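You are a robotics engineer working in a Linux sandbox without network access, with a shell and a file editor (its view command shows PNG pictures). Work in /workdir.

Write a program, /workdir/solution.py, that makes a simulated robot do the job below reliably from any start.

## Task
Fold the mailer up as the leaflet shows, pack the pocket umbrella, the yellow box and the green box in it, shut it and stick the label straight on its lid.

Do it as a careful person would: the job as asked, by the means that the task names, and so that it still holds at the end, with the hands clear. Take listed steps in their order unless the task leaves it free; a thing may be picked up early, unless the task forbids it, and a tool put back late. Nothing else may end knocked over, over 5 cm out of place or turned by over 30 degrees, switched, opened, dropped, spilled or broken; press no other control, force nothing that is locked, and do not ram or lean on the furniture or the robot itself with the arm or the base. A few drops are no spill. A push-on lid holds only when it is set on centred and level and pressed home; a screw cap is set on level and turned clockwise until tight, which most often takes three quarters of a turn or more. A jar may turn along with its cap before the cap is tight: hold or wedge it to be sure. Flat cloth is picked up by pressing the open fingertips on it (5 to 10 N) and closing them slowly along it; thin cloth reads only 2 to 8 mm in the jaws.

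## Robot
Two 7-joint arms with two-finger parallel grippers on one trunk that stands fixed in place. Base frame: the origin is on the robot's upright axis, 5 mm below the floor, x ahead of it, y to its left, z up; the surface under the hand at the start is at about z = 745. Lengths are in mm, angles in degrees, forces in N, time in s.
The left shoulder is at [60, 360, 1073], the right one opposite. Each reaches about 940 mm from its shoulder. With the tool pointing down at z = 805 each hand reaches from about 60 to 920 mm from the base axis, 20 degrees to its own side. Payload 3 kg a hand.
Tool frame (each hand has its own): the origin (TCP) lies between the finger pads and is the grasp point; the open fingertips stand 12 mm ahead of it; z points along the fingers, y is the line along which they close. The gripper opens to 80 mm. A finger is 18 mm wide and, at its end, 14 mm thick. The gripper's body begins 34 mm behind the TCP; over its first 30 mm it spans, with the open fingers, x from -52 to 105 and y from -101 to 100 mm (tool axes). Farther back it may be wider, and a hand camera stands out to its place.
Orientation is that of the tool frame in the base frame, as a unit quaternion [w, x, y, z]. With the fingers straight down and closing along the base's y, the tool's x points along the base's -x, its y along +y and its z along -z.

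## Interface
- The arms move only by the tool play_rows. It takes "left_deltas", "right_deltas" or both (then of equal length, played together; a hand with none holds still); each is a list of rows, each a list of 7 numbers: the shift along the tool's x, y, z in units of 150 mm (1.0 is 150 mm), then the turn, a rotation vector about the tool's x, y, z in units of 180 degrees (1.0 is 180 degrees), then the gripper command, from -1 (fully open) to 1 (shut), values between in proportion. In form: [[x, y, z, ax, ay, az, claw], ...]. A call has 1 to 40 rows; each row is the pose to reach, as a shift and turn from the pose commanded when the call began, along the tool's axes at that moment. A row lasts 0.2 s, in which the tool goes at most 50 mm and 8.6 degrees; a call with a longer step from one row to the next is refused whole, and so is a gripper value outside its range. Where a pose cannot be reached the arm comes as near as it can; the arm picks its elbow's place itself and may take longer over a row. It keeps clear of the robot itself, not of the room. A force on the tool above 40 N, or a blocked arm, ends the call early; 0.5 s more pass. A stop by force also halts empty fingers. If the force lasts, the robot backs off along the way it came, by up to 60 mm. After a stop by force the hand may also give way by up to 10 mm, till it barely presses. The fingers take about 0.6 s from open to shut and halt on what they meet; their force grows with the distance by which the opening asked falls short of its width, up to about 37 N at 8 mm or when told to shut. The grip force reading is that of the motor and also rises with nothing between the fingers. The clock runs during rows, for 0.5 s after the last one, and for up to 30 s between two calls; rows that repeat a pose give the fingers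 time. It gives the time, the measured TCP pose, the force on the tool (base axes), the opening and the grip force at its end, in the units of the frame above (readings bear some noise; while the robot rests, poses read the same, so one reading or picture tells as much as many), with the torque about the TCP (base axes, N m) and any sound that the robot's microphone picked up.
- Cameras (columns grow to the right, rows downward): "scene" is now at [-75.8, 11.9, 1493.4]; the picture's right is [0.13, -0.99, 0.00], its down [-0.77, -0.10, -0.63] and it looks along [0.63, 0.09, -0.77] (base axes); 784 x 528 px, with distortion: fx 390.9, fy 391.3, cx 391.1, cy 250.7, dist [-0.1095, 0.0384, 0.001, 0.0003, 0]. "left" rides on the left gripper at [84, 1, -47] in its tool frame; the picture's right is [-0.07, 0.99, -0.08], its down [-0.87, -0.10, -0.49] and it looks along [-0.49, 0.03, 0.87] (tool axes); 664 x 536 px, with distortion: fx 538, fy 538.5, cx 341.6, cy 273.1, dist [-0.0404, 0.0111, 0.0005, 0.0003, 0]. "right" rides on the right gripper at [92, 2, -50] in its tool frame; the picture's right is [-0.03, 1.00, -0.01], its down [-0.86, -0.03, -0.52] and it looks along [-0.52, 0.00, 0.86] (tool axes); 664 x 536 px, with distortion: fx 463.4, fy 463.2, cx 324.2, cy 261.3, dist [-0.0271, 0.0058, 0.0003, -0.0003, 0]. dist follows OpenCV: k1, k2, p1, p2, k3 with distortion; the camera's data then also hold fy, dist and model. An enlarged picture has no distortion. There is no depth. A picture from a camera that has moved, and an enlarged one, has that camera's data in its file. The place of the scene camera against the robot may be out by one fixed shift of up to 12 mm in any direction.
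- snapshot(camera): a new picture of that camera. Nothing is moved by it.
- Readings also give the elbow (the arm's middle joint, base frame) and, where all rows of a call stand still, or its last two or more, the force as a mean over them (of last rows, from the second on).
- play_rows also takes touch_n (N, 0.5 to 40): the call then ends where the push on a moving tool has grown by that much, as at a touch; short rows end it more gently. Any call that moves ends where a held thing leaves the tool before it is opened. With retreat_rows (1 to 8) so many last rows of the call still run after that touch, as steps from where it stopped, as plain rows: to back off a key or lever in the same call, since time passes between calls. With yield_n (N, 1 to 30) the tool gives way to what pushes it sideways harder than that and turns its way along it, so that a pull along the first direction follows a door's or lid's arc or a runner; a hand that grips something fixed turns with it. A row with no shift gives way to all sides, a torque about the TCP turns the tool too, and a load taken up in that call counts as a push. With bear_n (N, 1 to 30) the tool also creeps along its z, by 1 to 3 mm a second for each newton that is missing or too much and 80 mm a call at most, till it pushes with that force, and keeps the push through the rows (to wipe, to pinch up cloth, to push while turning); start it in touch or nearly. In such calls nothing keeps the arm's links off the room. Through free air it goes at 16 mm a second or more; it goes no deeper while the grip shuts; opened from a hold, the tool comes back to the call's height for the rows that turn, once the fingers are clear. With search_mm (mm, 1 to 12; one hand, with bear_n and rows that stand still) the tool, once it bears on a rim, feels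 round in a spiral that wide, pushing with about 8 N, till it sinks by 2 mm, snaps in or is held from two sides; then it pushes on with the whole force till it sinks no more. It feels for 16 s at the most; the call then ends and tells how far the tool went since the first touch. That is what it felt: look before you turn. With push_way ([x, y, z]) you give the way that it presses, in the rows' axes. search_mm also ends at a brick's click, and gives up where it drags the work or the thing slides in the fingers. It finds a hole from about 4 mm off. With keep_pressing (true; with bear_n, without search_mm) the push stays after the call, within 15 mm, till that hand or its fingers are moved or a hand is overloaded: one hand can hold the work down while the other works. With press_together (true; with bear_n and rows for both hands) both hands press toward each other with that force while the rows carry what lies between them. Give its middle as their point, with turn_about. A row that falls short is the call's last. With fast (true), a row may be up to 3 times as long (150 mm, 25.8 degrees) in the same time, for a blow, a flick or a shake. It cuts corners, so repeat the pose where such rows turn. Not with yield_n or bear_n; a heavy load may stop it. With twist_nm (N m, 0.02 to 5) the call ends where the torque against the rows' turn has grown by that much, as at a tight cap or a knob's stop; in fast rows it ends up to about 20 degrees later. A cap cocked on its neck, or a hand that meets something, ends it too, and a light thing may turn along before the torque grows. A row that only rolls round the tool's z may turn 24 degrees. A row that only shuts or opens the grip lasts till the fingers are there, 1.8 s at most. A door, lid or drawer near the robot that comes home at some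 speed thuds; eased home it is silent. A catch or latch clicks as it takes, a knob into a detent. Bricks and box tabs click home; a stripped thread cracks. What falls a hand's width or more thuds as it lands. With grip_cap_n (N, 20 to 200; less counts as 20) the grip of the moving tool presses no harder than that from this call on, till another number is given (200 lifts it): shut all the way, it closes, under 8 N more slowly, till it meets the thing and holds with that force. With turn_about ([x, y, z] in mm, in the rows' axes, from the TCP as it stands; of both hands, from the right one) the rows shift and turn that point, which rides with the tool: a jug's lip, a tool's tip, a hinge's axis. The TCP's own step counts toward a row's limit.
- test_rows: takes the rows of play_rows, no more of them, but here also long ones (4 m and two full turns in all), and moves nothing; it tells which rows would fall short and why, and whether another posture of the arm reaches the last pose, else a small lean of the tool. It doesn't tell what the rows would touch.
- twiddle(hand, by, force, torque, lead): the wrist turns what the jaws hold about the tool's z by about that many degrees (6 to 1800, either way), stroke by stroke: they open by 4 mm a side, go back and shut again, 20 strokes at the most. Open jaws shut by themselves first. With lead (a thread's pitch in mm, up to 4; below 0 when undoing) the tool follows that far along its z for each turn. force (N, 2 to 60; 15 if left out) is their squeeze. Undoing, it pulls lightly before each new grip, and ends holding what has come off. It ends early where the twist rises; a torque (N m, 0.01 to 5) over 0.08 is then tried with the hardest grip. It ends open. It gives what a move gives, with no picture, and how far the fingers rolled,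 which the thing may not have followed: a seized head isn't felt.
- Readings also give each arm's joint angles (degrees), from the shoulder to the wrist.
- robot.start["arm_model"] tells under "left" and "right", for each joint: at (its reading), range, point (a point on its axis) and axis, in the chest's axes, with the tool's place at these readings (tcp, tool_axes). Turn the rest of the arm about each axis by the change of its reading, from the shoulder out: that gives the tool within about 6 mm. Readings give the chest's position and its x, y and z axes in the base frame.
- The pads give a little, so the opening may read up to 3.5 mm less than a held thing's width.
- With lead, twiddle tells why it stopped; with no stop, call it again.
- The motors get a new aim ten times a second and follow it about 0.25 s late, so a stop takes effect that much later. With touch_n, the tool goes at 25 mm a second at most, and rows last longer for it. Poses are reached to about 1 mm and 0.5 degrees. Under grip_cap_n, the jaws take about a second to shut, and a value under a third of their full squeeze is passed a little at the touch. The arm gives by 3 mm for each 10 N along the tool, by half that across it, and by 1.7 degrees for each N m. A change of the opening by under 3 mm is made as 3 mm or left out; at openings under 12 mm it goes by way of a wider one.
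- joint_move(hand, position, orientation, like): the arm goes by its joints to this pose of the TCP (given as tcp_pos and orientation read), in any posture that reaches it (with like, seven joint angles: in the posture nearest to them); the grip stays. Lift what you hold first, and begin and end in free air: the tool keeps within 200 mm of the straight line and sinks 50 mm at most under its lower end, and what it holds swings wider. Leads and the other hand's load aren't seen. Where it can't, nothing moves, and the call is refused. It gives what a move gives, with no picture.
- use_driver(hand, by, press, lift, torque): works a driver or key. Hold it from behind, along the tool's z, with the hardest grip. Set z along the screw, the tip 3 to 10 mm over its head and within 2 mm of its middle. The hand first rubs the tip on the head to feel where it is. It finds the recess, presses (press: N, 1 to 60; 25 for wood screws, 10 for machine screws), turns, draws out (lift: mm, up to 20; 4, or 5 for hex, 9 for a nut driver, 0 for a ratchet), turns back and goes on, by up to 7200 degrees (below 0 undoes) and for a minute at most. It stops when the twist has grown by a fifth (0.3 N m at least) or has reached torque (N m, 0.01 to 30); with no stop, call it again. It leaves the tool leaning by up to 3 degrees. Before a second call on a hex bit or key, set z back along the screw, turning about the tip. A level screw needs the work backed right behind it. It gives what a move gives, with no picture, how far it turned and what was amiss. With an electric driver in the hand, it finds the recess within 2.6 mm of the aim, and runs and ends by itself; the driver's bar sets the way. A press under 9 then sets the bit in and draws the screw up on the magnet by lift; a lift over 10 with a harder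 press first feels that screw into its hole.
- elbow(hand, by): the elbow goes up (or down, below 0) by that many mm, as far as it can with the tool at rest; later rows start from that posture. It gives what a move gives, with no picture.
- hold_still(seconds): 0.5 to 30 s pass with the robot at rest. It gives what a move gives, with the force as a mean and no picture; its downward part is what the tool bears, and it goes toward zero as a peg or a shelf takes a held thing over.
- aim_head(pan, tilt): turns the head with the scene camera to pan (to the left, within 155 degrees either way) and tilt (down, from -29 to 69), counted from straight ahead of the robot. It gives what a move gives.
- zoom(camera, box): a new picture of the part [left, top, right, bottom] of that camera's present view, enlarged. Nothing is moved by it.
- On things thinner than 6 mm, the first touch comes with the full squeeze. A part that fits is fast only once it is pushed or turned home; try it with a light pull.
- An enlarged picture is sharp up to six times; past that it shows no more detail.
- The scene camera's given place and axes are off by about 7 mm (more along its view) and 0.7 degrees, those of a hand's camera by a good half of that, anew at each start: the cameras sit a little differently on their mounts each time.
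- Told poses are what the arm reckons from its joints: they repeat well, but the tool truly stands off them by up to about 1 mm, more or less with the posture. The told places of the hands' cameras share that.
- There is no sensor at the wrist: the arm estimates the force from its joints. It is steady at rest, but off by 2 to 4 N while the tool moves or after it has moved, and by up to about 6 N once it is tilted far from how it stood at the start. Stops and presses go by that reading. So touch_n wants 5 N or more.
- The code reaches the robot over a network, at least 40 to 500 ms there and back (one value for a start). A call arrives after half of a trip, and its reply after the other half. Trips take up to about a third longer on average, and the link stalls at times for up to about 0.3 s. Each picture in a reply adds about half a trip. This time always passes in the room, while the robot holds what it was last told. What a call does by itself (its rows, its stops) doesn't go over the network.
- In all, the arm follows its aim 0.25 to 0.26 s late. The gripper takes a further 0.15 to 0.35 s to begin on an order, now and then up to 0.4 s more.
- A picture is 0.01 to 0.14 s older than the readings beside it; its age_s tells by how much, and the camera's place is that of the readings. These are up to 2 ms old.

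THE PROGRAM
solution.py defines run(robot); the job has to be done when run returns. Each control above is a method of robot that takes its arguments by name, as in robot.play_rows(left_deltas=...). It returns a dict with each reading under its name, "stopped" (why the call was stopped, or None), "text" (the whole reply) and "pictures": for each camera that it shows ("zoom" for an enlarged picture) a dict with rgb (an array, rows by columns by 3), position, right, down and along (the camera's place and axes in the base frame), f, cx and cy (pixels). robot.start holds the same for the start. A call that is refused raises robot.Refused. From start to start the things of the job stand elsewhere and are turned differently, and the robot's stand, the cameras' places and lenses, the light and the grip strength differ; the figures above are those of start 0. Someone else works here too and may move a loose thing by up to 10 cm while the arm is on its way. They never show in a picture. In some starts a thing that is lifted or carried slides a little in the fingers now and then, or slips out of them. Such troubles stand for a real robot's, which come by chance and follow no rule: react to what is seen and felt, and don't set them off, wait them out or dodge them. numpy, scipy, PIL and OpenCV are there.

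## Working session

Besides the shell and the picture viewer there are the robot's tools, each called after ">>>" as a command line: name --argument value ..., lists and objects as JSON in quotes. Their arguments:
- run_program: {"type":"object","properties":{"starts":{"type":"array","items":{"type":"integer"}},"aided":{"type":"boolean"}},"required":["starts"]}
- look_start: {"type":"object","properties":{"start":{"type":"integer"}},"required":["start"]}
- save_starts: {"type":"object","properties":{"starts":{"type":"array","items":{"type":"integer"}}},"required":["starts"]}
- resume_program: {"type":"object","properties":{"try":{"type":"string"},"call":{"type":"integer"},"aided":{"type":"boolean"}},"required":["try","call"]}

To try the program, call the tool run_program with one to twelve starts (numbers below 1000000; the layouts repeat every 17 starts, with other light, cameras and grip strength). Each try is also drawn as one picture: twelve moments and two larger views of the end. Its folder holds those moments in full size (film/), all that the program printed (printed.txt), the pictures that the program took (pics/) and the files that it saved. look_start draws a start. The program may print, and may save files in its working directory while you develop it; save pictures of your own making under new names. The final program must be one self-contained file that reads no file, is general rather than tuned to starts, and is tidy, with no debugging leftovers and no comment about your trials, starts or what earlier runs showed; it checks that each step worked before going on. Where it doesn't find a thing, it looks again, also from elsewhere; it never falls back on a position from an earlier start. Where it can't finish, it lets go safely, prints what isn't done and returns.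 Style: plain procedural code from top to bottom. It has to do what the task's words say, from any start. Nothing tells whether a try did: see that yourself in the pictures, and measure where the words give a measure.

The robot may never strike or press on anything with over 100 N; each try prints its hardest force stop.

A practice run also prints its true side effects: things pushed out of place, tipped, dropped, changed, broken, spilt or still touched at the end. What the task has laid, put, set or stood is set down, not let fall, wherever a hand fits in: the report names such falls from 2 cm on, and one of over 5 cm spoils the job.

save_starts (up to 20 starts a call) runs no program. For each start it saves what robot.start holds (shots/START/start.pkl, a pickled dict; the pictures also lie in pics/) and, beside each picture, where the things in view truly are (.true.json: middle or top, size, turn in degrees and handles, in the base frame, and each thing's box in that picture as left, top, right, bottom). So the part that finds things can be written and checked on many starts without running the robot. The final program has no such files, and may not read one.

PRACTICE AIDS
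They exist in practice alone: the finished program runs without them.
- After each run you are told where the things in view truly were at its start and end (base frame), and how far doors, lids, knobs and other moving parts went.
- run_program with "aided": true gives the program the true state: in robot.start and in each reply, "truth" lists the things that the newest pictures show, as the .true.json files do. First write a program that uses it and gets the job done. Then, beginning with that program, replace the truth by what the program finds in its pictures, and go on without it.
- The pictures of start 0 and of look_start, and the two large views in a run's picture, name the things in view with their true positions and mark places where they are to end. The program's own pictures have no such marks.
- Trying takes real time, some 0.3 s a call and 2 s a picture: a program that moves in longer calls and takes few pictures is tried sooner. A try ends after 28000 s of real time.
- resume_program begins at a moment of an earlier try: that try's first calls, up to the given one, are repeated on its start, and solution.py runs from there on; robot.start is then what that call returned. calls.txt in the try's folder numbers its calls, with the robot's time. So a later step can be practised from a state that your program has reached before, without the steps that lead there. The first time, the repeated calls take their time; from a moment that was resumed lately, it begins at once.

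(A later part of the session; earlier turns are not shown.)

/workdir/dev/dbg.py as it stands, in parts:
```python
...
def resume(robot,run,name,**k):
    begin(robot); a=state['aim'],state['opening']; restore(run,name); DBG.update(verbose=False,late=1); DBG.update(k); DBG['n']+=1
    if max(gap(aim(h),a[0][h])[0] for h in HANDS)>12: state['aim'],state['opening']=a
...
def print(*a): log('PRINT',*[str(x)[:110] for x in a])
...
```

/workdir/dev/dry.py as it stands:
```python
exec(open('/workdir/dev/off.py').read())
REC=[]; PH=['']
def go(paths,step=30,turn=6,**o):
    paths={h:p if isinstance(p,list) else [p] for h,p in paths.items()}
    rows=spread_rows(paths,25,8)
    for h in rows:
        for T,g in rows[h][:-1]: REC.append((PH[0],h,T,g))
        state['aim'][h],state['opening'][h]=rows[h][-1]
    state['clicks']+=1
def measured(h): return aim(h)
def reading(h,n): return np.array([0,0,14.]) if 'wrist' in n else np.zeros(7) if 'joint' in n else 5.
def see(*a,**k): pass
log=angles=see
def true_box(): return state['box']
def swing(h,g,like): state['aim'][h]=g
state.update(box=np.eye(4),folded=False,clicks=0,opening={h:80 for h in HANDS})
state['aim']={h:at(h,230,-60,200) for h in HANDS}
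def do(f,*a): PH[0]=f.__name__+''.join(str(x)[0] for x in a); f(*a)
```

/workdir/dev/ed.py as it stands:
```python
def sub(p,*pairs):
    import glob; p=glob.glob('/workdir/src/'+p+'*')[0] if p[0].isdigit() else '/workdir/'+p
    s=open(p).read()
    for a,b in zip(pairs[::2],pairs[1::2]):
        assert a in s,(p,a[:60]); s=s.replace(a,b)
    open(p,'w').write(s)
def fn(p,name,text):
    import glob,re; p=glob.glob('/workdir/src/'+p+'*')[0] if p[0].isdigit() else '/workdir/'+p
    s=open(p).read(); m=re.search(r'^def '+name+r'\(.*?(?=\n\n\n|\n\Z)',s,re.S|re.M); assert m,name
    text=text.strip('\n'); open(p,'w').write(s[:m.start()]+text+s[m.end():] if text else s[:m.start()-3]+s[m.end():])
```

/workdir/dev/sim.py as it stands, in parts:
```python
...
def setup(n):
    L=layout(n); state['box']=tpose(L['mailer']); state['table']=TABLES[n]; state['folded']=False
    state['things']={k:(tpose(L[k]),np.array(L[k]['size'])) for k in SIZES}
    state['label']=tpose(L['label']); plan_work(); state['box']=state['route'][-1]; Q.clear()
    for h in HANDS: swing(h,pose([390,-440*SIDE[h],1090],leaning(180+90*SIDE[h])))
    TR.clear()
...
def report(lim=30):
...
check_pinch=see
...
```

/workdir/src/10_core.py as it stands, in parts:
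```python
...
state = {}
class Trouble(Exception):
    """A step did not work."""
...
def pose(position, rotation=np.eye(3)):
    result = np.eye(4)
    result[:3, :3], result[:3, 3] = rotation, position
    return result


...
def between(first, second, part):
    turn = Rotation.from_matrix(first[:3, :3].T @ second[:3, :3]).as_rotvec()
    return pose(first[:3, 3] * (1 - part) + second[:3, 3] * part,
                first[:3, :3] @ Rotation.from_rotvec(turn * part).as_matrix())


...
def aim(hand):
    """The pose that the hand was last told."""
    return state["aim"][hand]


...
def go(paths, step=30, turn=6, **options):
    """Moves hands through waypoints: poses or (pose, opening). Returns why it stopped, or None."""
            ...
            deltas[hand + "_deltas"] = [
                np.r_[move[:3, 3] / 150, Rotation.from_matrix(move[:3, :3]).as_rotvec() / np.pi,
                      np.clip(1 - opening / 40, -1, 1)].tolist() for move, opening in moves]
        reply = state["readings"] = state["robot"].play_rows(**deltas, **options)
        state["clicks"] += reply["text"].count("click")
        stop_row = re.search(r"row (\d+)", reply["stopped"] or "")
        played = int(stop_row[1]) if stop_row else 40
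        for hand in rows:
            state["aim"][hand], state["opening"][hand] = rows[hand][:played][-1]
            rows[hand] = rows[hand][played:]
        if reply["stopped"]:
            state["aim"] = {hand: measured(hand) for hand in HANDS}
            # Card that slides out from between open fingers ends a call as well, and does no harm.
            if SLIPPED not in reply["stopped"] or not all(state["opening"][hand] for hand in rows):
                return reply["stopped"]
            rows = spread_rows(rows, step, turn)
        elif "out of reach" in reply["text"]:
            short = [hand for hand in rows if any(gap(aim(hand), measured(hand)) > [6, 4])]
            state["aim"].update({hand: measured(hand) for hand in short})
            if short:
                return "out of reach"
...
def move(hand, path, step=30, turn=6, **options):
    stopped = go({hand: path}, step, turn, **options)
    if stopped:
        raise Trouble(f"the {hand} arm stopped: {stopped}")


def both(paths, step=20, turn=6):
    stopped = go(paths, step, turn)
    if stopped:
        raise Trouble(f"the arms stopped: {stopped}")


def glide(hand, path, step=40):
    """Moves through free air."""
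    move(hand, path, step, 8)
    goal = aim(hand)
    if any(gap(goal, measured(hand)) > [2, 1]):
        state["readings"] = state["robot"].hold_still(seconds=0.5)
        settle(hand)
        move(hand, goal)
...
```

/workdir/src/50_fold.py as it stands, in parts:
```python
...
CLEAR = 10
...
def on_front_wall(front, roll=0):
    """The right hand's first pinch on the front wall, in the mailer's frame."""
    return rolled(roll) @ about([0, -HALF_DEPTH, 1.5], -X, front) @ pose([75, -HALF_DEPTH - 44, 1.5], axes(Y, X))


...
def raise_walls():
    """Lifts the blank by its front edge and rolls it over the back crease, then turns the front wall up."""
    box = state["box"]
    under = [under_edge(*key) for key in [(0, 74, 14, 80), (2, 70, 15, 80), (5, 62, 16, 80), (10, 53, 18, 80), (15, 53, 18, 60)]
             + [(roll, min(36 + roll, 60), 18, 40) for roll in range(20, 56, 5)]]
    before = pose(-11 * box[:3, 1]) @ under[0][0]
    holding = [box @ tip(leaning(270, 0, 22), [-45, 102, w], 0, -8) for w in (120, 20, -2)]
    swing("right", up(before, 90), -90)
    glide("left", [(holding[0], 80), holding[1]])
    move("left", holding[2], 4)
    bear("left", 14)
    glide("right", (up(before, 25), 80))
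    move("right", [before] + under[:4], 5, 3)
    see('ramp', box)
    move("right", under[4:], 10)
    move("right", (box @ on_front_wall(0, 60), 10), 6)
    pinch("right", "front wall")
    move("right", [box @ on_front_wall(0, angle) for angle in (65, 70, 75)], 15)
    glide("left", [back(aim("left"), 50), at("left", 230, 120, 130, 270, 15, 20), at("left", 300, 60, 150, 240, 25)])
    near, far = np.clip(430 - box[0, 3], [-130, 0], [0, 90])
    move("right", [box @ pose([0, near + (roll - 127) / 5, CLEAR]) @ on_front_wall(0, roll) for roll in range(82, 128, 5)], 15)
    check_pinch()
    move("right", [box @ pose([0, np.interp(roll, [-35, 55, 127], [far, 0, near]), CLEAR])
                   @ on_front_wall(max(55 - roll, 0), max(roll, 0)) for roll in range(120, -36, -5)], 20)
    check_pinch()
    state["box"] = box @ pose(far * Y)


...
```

>>> resume_program --try "139_start222" --call 94 --aided true

```text
start 222: the program ran to its end; ended at 168 s after 18 calls; force stops 0; side effects: um box front is still touched; picture: runs/140_start222/film.png
truly, at the start (base frame, mm): mailer middle [443.0, -82.0, 743.0], turned -105.0 degrees; pocket umbrella middle [644.0, 210.0, 754.0], turned -65.0 degrees; mailer inside top [447.0, -83.0, 744.0], turned -105.0 degrees; yellow box middle [668.0, 362.0, 752.0], turned -12.0 degrees; green box middle [361.0, -380.0, 753.0], turned -114.0 degrees; label middle [652.0, -321.0, 816.0], turned -101.0 degrees; mailer right inner wall middle [391.0, -271.0, 743.0], turned to 0.0 degrees (shut 90.0, open 0.0); mailer left inner wall middle [495.0, 108.0, 743.0], turned to 0.0 degrees (shut 90.0, open 0.0); mailer right wall top middle [400.0, -241.0, 743.0], turned to 0.0 degrees (shut 90.0, open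 0.0); mailer right back ear middle [496.0, -228.0, 743.0], turned to 0.0 degrees (shut 90.0, open 0.0); mailer right outer wall middle [408.0, -210.0, 743.0], turned to 0.0 degrees (shut 90.0, open 0.0); mailer left wall top middle [487.0, 77.0, 743.0], turned to 0.0 degrees (shut 90.0, open 0.0); mailer left outer wall middle [478.0, 46.0, 743.0], turned to 0.0 degrees (shut 90.0, open 0.0); mailer left front ear middle [391.0, 65.0, 743.0], turned to -0.0 degrees (shut 90.0, open 0.0); mailer right lid wing middle [588.0, -239.0, 743.0], turned to 0.0 degrees (shut 90.0, open 0.0); mailer right front ear middle [324.0, -181.0, 743.0], turned to -0.0 degrees (shut 90.0, open 0.0)
truly, at the end (base frame, mm): mailer middle [524.0, 58.0, 794.0], turned -98.0 degrees; pocket umbrella middle [787.0, 400.0, 754.0], turned -65.0 degrees; mailer inside top [523.0, 58.0, 789.0], turned -98.0 degrees; yellow box middle [668.0, 362.0, 752.0], turned -12.0 degrees; green box middle [361.0, -380.0, 753.0], turned -114.0 degrees; label middle [652.0, -321.0, 816.0], turned -101.0 degrees; mailer right front ear middle [559.0, -75.0, 865.0], turned to 0.0 degrees (shut 90.0, open 0.0); mailer front wall middle [577.0, 51.0, 866.0], turned to 1.7 degrees (shut 90.0, open 0.0); mailer right outer wall middle [506.0, -73.0, 793.0], turned to -0.0 degrees (shut 90.0, open 0.0); mailer left inner wall middle [551.0, 253.0, 794.0], turned to 0.0 degrees (shut 90.0, open 0.0); mailer right wall top middle [502.0, -105.0, 793.0], turned to 0.0 degrees (shut 90.0, open 0.0); mailer right lid wing middle [591.0, -65.0, 743.0], turned to 0.3 degrees (shut 90.0, open 0.0); mailer lid middle [605.0, 47.0, 743.0], turned to 0.8 degrees (shut 90.0, open 0.0); mailer right inner wall middle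 [497.0, -137.0, 793.0], turned to 0.0 degrees (shut 90.0, open 0.0); mailer left wall top middle [546.0, 222.0, 794.0], turned to 0.0 degrees (shut 90.0, open 0.0); mailer right back ear middle [499.0, -67.0, 743.0], turned to 0.6 degrees (shut 90.0, open 0.0)
truly, parts that move: mailer right inner wall turns from 90 (shut) to 0 (open) degrees: 0 at the start, 0 to 0 on the way, 0 at the end; mailer left inner wall turns from 90 (shut) to 0 (open) degrees: 0 at the start, 0 to 0 on the way, 0 at the end; mailer right wall top turns from 90 (shut) to 0 (open) degrees: 0 at the start, 0 to 0 on the way, 0 at the end; mailer right back ear turns from 90 (shut) to 0 (open) degrees: 0 at the start, 0 to 0.6 on the way, 0.6 at the end; mailer right outer wall turns from 90 (shut) to 0 (open) degrees: 0 at the start, 0 to 0.7 on the way, -0 at the end; mailer left wall top turns from 90 (shut) to 0 (open) degrees: 0 at the start, 0 to 0 on the way, 0 at the end; mailer left outer wall turns from 90 (shut) to 0 (open) degrees: 0 at the start, 0 to 0.6 on the way, 0.6 at the end; mailer left front ear turns from 90 (shut) to 0 (open) degrees: -0 at the start, -0 to 0.1 on the way, 0.1 at the end
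```

```bash
cd /workdir; T=60 W=330 dev/lg
```

```text
/workdir/runs/140_start222
insp pinch [-74.6  -0.1  24. ] [-0.6  1.8  1.7] 2.4 [10]
[('', [503.0, 61.0, 799.0], [743.0, 855.0], None), ('right back ear', [540.0, -72.0, 743.0], None, 0.6), ('back wall', [558.0, 54.0, 743.0], None, 63.4)]
 #98 run r e[0.7 0.2] F[0 2 1] g2.6  
insp pinch [-74.9   0.4  24.3] [0.1 1.5 0.7] 2.6 [12, 75]
[('', [501.0, 61.0, 807.0], [747.0, 868.0], None), ('right back ear', [523.0, -70.0, 745.0], None, 0.6)]
 #101 run r e[3.1 0.3] F[1 2 8] g2.6  
insp pinch [-75.3  -0.2  23.5] [0.6 2.1 8.2] 2.6 [12, 94]
[('', [518.0, 59.0, 804.0], [743.0, 865.0], None), ('right back ear', [524.0, -70.0, 743.0], None, 0.6), ('back wall', [542.0, 56.0, 743.0], None, 94.1)]
 #104 run r e[7.9 0.5] F[ 4 -2 18] g2.4  
insp pinch [-75.1   0.   22.9] [ 3.9 -1.6 18.1] 2.4 [12]
[('', [529.0, 58.0, 802.0], [743.0, 862.0], None), ('right back ear', [524.0, -70.0, 743.0], None, 0.6)]
 #107 run r e[10.   0.3] F[ 6 -2 22] g2.4  
insp pinch [-74.8   0.1  23.3] [ 5.8 -2.3 22.3] 2.4 [12, 110]
[('', [534.0, 57.0, 801.0], [743.0, 859.0], None), ('right back ear', [524.0, -70.0, 743.0], None, 0.6), ('back wall', [542.0, 56.0, 743.0], None, 109.8)]
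 #110 run r e[1.2 0.4] F[0 3 3] g2.4  
insp pinch [-75.   -0.3  23.7] [-0.4  3.1  3.1] 2.4 [2]
[('', [524.0, 58.0, 794.0], [743.0, 844.0], None), ('right back ear', [499.0, -67.0, 743.0], None, 0.6), ('lid', [605.0, 47.0, 743.0], None, 0.8)]
```

```bash
cd /workdir/dev; cat > /tmp/p.py <<'E'
exec(open('/workdir/dev/ed.py').read())
sub('50','''    move("right", [box @ pose([0, near + (roll - 127) / 5, CLEAR]) @ on_front_wall(0, roll) for roll in range(82, 128, 5)], 15)
''','''    # The front wall gives by 12 degrees, till the back crease comes to rest on the table.
    move("right", [box @ pose([0, near, CLEAR]) @ on_front_wall(min(127 - roll, 12), roll) for roll in range(73, 128, 6)], 15)
''')
E
python3 /tmp/p.py; cat t56.py; cat > t60.py <<'E'
exec(open('sim.py').read())
for n in range(17):
    setup(n); raise_walls(); print(n,round(state['route'][-1][0,3]),report())
E
python3 t60.py
cat > e37.py <<'E'
def run(robot):
    resume(robot,'139_start222','turn_blank',n=94,verbose=True)
    box=state['box']; near, far = np.clip(430 - box[0, 3], [-130, 0], [0, 90])
    def info():
        check_pinch(); T={t['name']:t for t in state['robot'].snapshot(camera='scene')['truth']}
        log([(n[7:],T[n]['centre'],T[n].get('foot_top_z'),T[n].get('now')) for n in ('mailer','mailer right back ear','mailer back wall','mailer lid') if n in T])
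    for rolls in ((73,79,85,91),(97,103,109,115),(121,),(127,)):
        move("right", [box @ pose([0, near, CLEAR]) @ on_front_wall(min(127 - roll, 12), roll) for roll in rolls], 15); info()
E
./mk e37
```

```text
exec(open('sim.py').read())
import sys
from multiprocessing import Pool
_sw=swing; MODE=[0]
def swing(h,g,swivel=0):
    _sw(h,g,swivel); q=Q[h].copy()
    if abs(q[1])<4 and MODE[0]:
        d={1:q[0]-2,2:20,3:-20}[MODE[0]]; q[0]-=d; q[2]+=d; Q[h]=G.ik(h,g,q,30)[0]
left_behind=lambda n:False
def tuck(f):
    def g(l): f(l); return True
    return g
tuck_flap=tuck(tuck_flap)
def job(a):
    n,m=a; MODE[0]=m
    try: whole(n)
    except Exception as e: return n,m,repr(e),report(14)
    return n,m,report(14)
with Pool(6) as p:
    base={}
    for r in p.imap(job,[(n,m) for n in range(17) for m in (0,1)]):
        if r[1]==0: base=r[-1]; print(*r)
        else: print('   ',r[:-1],{k:v for k,v in r[-1].items() if k not in base or v<base[k]-3})
0 447 {'raise_wallsR gap': 29}
1 442 {'raise_wallsR gap': 29}
2 413 {}
3 419 {}
4 417 {}
5 516 {}
6 387 {}
7 424 {}
8 341 {}
9 382 {}
10 367 {}
11 328 {}
12 493 {'raise_wallsR gap': 29}
13 583 {'raise_wallsR hgap': 8, 'raise_wallsR gap': 18, 'raise_wallsL gap': 23, 'raise_wallsL hgap': 7}
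14 417 {}
15 483 {}
16 437 {}
```

>>> resume_program --try "139_start222" --call 94 --aided true

```text
start 222: the program ran to its end; ended at 166 s after 13 calls; force stops 0; side effects: um box front is still touched; picture: runs/141_start222/film.png
truly, at the start (base frame, mm): mailer middle [443.0, -82.0, 743.0], turned -105.0 degrees; pocket umbrella middle [644.0, 210.0, 754.0], turned -65.0 degrees; mailer inside top [447.0, -83.0, 744.0], turned -105.0 degrees; yellow box middle [668.0, 362.0, 752.0], turned -12.0 degrees; green box middle [361.0, -380.0, 753.0], turned -114.0 degrees; label middle [652.0, -321.0, 816.0], turned -101.0 degrees; mailer right inner wall middle [391.0, -271.0, 743.0], turned to 0.0 degrees (shut 90.0, open 0.0); mailer left inner wall middle [495.0, 108.0, 743.0], turned to 0.0 degrees (shut 90.0, open 0.0); mailer right wall top middle [400.0, -241.0, 743.0], turned to 0.0 degrees (shut 90.0, open 0.0); mailer right back ear middle [496.0, -228.0, 743.0], turned to 0.0 degrees (shut 90.0, open 0.0); mailer right outer wall middle [408.0, -210.0, 743.0], turned to 0.0 degrees (shut 90.0, open 0.0); mailer left wall top middle [487.0, 77.0, 743.0], turned to 0.0 degrees (shut 90.0, open 0.0); mailer left outer wall middle [478.0, 46.0, 743.0], turned to 0.0 degrees (shut 90.0, open 0.0); mailer left front ear middle [391.0, 65.0, 743.0], turned to -0.0 degrees (shut 90.0, open 0.0); mailer right lid wing middle [588.0, -239.0, 743.0], turned to 0.0 degrees (shut 90.0, open 0.0); mailer right front ear middle [324.0, -181.0, 743.0], turned to -0.0 degrees (shut 90.0, open 0.0)
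truly, at the end (base frame, mm): mailer middle [527.0, 58.0, 795.0], turned -98.0 degrees; pocket umbrella middle [787.0, 400.0, 754.0], turned -65.0 degrees; mailer inside top [527.0, 58.0, 791.0], turned -98.0 degrees; yellow box middle [668.0, 362.0, 752.0], turned -12.0 degrees; green box middle [361.0, -380.0, 753.0], turned -114.0 degrees; label middle [652.0, -321.0, 816.0], turned -101.0 degrees; mailer right front ear middle [559.0, -75.0, 869.0], turned to 0.0 degrees (shut 90.0, open 0.0); mailer front wall middle [578.0, 50.0, 870.0], turned to 5.4 degrees (shut 90.0, open 0.0); mailer right outer wall middle [509.0, -74.0, 795.0], turned to -0.2 degrees (shut 90.0, open 0.0); mailer left inner wall middle [555.0, 252.0, 795.0], turned to 0.0 degrees (shut 90.0, open 0.0); mailer right wall top middle [504.0, -106.0, 795.0], turned to 0.0 degrees (shut 90.0, open 0.0); mailer right lid wing middle [597.0, -67.0, 743.0], turned to 0.1 degrees (shut 90.0, open 0.0); mailer lid middle [612.0, 46.0, 743.0], turned to 0.5 degrees (shut 90.0, open 0.0); mailer right inner wall middle [500.0, -137.0, 795.0], turned to 0.0 degrees (shut 90.0, open 0.0); mailer left wall top middle [550.0, 221.0, 795.0], turned to 0.0 degrees (shut 90.0, open 0.0); mailer right back ear middle [504.0, -68.0, 743.0], turned to 0.6 degrees (shut 90.0, open 0.0)
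truly, parts that move: mailer right inner wall turns from 90 (shut) to 0 (open) degrees: 0 at the start, 0 to 0 on the way, 0 at the end; mailer left inner wall turns from 90 (shut) to 0 (open) degrees: 0 at the start, 0 to 0 on the way, 0 at the end; mailer right wall top turns from 90 (shut) to 0 (open) degrees: 0 at the start, 0 to 0 on the way, 0 at the end; mailer right back ear turns from 90 (shut) to 0 (open) degrees: 0 at the start, 0 to 0.6 on the way, 0.6 at the end; mailer right outer wall turns from 90 (shut) to 0 (open) degrees: 0 at the start, -0.2 to 1 on the way, -0.2 at the end; mailer left wall top turns from 90 (shut) to 0 (open) degrees: 0 at the start, 0 to 0 on the way, 0 at the end; mailer left outer wall turns from 90 (shut) to 0 (open) degrees: 0 at the start, 0 to 0.6 on the way, 0.6 at the end; mailer left front ear turns from 90 (shut) to 0 (open) degrees: -0 at the start, -0 to 0.1 on the way, 0.1 at the end
```

```bash
cd /workdir; T=60 W=330 dev/lg
```

```text
/workdir/runs/141_start222
 #96 run r e[0.9 0.1] F[ 0 -1  2] g2.6  
insp pinch [-75.1  -0.7  23.9] [-0.4 -0.7  2.2] 2.6 [18, 82]
[('', [499.0, 62.0, 806.0], [745.0, 867.0], None), ('right back ear', [517.0, -69.0, 744.0], None, 0.6)]
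 #99 run r e[4.3 0.3] F[4 1 9] g2.6  
insp pinch [-75.2   0.1  23.5] [4.1 0.7 9.4] 2.6 [19, 107]
[('', [523.0, 58.0, 802.0], [743.0, 861.0], None), ('right back ear', [515.0, -69.0, 743.0], None, 0.6), ('back wall', [534.0, 57.0, 743.0], None, 106.8)]
 #102 run r e[5.9 0.3] F[ 5 -2 13] g2.4  
insp pinch [-74.7   0.2  23.4] [ 4.8 -1.5 12.9] 2.4 [15]
[('', [528.0, 58.0, 800.0], [743.0, 857.0], None), ('right back ear', [515.0, -69.0, 743.0], None, 0.6), ('lid', [622.0, 45.0, 743.0], None, 0.5)]
 #105 run r e[2.5 0.4] F[3 1 8] g2.4  
insp pinch [-74.6   0.3  23.4] [2.9 0.6 8.5] 2.4 [5]
[('', [527.0, 58.0, 795.0], [742.0, 848.0], None), ('right back ear', [504.0, -68.0, 743.0], None, 0.6), ('lid', [612.0, 46.0, 743.0], None, 0.5)]
```

```bash
cd /workdir/dev; cat > /tmp/p.py <<'E'
exec(open('/workdir/dev/ed.py').read())
sub('50','''    # The front wall gives by 12 degrees, till the back crease comes to rest on the table.
    move("right", [box @ pose([0, near, CLEAR]) @ on_front_wall(min(127 - roll, 12), roll) for roll in range(73, 128, 6)], 15)
''','''    # The front wall gives while the blank hangs from it, and straightens once the back crease rests on the table.
    move("right", [box @ pose([0, near + (roll - 73) / 4, CLEAR + 5]) @ on_front_wall(12, roll) for roll in range(73, 116, 6)]
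         + [box @ pose([0, near + 16, CLEAR]) @ on_front_wall(0, 127)], 15)
''','[far, 0, near]','[far, 0, near + 16]')
E
python3 /tmp/p.py; python3 t60.py | grep -v '{}'
cat > e37.py <<'E'
def run(robot):
    resume(robot,'139_start222','turn_blank',n=94,verbose=True)
    box=state['box']; near, far = np.clip(430 - box[0, 3], [-130, 0], [0, 90])
    def info():
        check_pinch(); T={t['name']:t for t in state['robot'].snapshot(camera='scene')['truth']}
        log([(n[7:],T[n]['centre'],T[n].get('foot_top_z'),T[n].get('now')) for n in ('mailer','mailer right back ear','mailer back wall','mailer lid') if n in T])
    for rolls in ((73,79,85,91),(97,103,109,115)):
        move("right", [box @ pose([0, near+(roll-73)/4, CLEAR+5]) @ on_front_wall(12, roll) for roll in rolls], 15); info()
    g=box @ pose([0, near + 16, CLEAR]) @ on_front_wall(0, 127)
    move('right',between(aim('right'),g,.5)); info(); move('right',g); info()
    for rolls in ((120,115,110),(105,100,95),(90,85,80),(75,70,65,60,55)):
        move("right", [box @ pose([0, np.interp(roll, [-35, 55, 127], [far, 0, near+16]), CLEAR])
                   @ on_front_wall(max(55 - roll, 0), max(roll, 0)) for roll in rolls], 20); info()
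E
./mk e37
```

```text
0 447 {'raise_wallsR gap': 29}
1 442 {'raise_wallsR gap': 29}
12 493 {'raise_wallsR gap': 29}
13 583 {'raise_wallsR hgap': 8, 'raise_wallsR gap': 18, 'raise_wallsL gap': 23, 'raise_wallsL hgap': 7}
```

>>> resume_program --try "139_start222" --call 94 --aided true

```text
start 222: the program ran to its end; ended at 174 s after 25 calls; force stops 0; side effects: um box front is still touched; picture: runs/142_start222/film.png
truly, at the start (base frame, mm): mailer middle [443.0, -82.0, 743.0], turned -105.0 degrees; pocket umbrella middle [644.0, 210.0, 754.0], turned -65.0 degrees; mailer inside top [447.0, -83.0, 744.0], turned -105.0 degrees; yellow box middle [668.0, 362.0, 752.0], turned -12.0 degrees; green box middle [361.0, -380.0, 753.0], turned -114.0 degrees; label middle [652.0, -321.0, 816.0], turned -101.0 degrees; mailer right inner wall middle [391.0, -271.0, 743.0], turned to 0.0 degrees (shut 90.0, open 0.0); mailer left inner wall middle [495.0, 108.0, 743.0], turned to 0.0 degrees (shut 90.0, open 0.0); mailer right wall top middle [400.0, -241.0, 743.0], turned to 0.0 degrees (shut 90.0, open 0.0); mailer right back ear middle [496.0, -228.0, 743.0], turned to 0.0 degrees (shut 90.0, open 0.0); mailer right outer wall middle [408.0, -210.0, 743.0], turned to 0.0 degrees (shut 90.0, open 0.0); mailer left wall top middle [487.0, 77.0, 743.0], turned to 0.0 degrees (shut 90.0, open 0.0); mailer left outer wall middle [478.0, 46.0, 743.0], turned to 0.0 degrees (shut 90.0, open 0.0); mailer left front ear middle [391.0, 65.0, 743.0], turned to -0.0 degrees (shut 90.0, open 0.0); mailer right lid wing middle [588.0, -239.0, 743.0], turned to 0.0 degrees (shut 90.0, open 0.0); mailer right front ear middle [324.0,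 -181.0, 743.0], turned to -0.0 degrees (shut 90.0, open 0.0)
truly, at the end (base frame, mm): mailer middle [475.0, 65.0, 794.0], turned -98.0 degrees; pocket umbrella middle [787.0, 400.0, 754.0], turned -65.0 degrees; yellow box middle [668.0, 362.0, 752.0], turned -12.0 degrees; green box middle [361.0, -380.0, 753.0], turned -114.0 degrees; label middle [652.0, -321.0, 816.0], turned -101.0 degrees; mailer right front ear middle [408.0, -55.0, 868.0], turned to 0.0 degrees (shut 90.0, open 0.0); mailer front wall middle [425.0, 71.0, 869.0], turned to -1.0 degrees (shut 90.0, open 0.0); mailer right outer wall middle [456.0, -67.0, 794.0], turned to 0.2 degrees (shut 90.0, open 0.0); mailer left inner wall middle [502.0, 259.0, 795.0], turned to 0.0 degrees (shut 90.0, open 0.0); mailer right wall top middle [452.0, -99.0, 794.0], turned to 0.0 degrees (shut 90.0, open 0.0); mailer left front ear middle [443.0, 197.0, 868.0], turned to 0.1 degrees (shut 90.0, open 0.0); mailer left outer wall middle [493.0, 196.0, 795.0], turned to 0.6 degrees (shut 90.0, open 0.0); mailer right back ear middle [518.0, -70.0, 743.0], turned to 0.6 degrees (shut 90.0, open 0.0); mailer back wall middle [537.0, 56.0, 743.0], turned to 55.9 degrees (shut 90.0, open 0.0); mailer left back ear middle [553.0, 182.0, 743.0], turned to 0.1 degrees (shut 90.0, open 0.0); mailer right lid wing middle [611.0, -69.0, 743.0], turned to 0.3 degrees (shut 90.0, open 0.0)
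truly, parts that move: mailer right inner wall turns from 90 (shut) to 0 (open) degrees: 0 at the start, 0 to 0 on the way, 0 at the end; mailer left inner wall turns from 90 (shut) to 0 (open) degrees: 0 at the start, 0 to 0 on the way, 0 at the end; mailer right wall top turns from 90 (shut) to 0 (open) degrees: 0 at the start, 0 to 0 on the way, 0 at the end; mailer right back ear turns from 90 (shut) to 0 (open) degrees: 0 at the start, 0 to 0.6 on the way, 0.6 at the end; mailer right outer wall turns from 90 (shut) to 0 (open) degrees: 0 at the start, 0 to 0.2 on the way, 0.2 at the end; mailer left wall top turns from 90 (shut) to 0 (open) degrees: 0 at the start, 0 to 0 on the way, 0 at the end; mailer left outer wall turns from 90 (shut) to 0 (open) degrees: 0 at the start, 0 to 0.6 on the way, 0.6 at the end; mailer left front ear turns from 90 (shut) to 0 (open) degrees: -0 at the start, -0 to 0.1 on the way, 0.1 at the end
```

```bash
cd /workdir; T=60 W=330 dev/lg
```

```text
/workdir/runs/142_start222
 #96 run r e[1.  0.2] F[0 0 1] g2.6  
insp pinch [-75.   -0.1  23.5] [-0.3  0.3  1.1] 2.6 [12, 83]
[('', [498.0, 62.0, 810.0], [749.0, 872.0], None), ('right back ear', [509.0, -68.0, 746.0], None, 0.6)]
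 #99 run r e[0.9 0.3] F[ 1  0 -1] g2.6  
insp pinch [-75.2  -0.2  23.3] [ 1.   0.  -0.7] 2.6 [10]
[('', [523.0, 58.0, 806.0], [749.0, 862.0], None), ('right back ear', [507.0, -68.0, 747.0], None, 0.6), ('lid', [614.0, 46.0, 743.0], None, 6.9)]
 #102 run r e[1.7 0.2] F[-1  0  2] g2.4  
insp pinch [-75.    0.2  23.8] [-0.8  0.1  2.2] 2.4 [4]
[('', [530.0, 57.0, 800.0], [747.0, 853.0], None), ('right back ear', [507.0, -69.0, 746.0], None, 0.6), ('lid', [614.0, 45.0, 743.0], None, 5.0)]
 #105 run r e[1.  0.4] F[-1  0  3] g2.4  
insp pinch [-75.2   0.   24.2] [-0.6 -0.3  3. ] 2.4 [-1]
[('', [537.0, 56.0, 795.0], [746.0, 844.0], None), ('right back ear', [509.0, -68.0, 745.0], None, 0.6), ('lid', [616.0, 46.0, 743.0], None, 4.1)]
 #108 run r e[1.3 0.5] F[ 0  2 -1] g2.4  
insp pinch [-75.2   0.5  23.5] [ 0.3  2.  -1. ] 2.4 [1]
[('', [524.0, 59.0, 802.0], [744.0, 861.0], None), ('right back ear', [513.0, -68.0, 743.0], None, 0.6)]
 #111 run r e[1.  0.1] F[1 1 0] g2.4  
insp pinch [-75.4  -0.   23.7] [ 1.   1.2 -0.3] 2.4 [1]
[('', [512.0, 60.0, 805.0], [743.0, 867.0], None), ('right back ear', [518.0, -69.0, 743.0], None, 0.6)]
 #114 run r e[1.2 0.4] F[3 1 0] g2.4  
insp pinch [-74.7  -0.4  23.9] [ 3.1  0.8 -0.2] 2.4 [2]
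[('', [498.0, 62.0, 804.0], [744.0, 865.0], None), ('right back ear', [521.0, -69.0, 744.0], None, 0.6)]
 #117 run r e[1.  0.7] F[2 2 1] g2.4  
insp pinch [-75.3   0.2  24.3] [2.5 2.1 1.2] 2.4 [-1]
[('', [474.0, 65.0, 794.0], [742.0, 846.0], None), ('right back ear', [518.0, -69.0, 743.0], None, 0.6), ('back wall', [537.0, 57.0, 743.0], None, 56.0)]
```

```bash
cd /workdir/dev; cat > /tmp/p.py <<'E'
exec(open('/workdir/dev/ed.py').read())
sub('50','''    move("right", [box @ pose([0, np.interp(roll, [-35, 55, 127], [far, 0, near + 16]), CLEAR])
''','''    move("right", [box @ pose([0, np.interp(roll, [-35, 55, 127], [far, 0, near + 16]), CLEAR + np.clip(roll / 12, 0, 5)])
''')
sub('10','''            state["aim"][hand], state["opening"][hand] = rows[hand][:played][-1]
            rows[hand] = rows[hand][played:]
        if reply["stopped"]:
''','''            state["aim"][hand], state["opening"][hand] = rows[hand][:played][-1]
            rows[hand] = rows[hand][played:]
        if reply["stopped"]:
            state["unplayed"] = {hand: [(aim(hand), state["opening"][hand])] + rows[hand] for hand in rows}
''')
fn('10','move','')
fn('10','both','''
def both(paths, step=20, turn=6):
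    """Moves hands all the way. Card that catches on the table can stop them, so they try the rest once more, slowly."""
    stopped = go(paths, step, turn)
    if stopped and "force" in stopped:
        stopped = go(state["unplayed"], 4, 2)
    if stopped:
        raise Trouble(f"the {' and '.join(paths)} arm stopped: {stopped}")


def move(hand, path, step=30, turn=6):
    both({hand: path}, step, turn)
''')
E
python3 /tmp/p.py; grep -n "move(.*=" ../src/*.py; python3 t60.py | grep -v '{}'; ./mk e28
```

```text
../src/10_core.py:197:        state["readings"] = robot.joint_move(hand=hand, position=goal[:3, 3].tolist(), orientation=[w, x, y, z],
../src/10_core.py:232:def move(hand, path, step=30, turn=6):
0 447 {'raise_wallsR gap': 29}
1 442 {'raise_wallsR gap': 29}
12 493 {'raise_wallsR gap': 29}
13 583 {'raise_wallsR hgap': 8, 'raise_wallsR gap': 18, 'raise_wallsL gap': 23, 'raise_wallsL hgap': 7}
```

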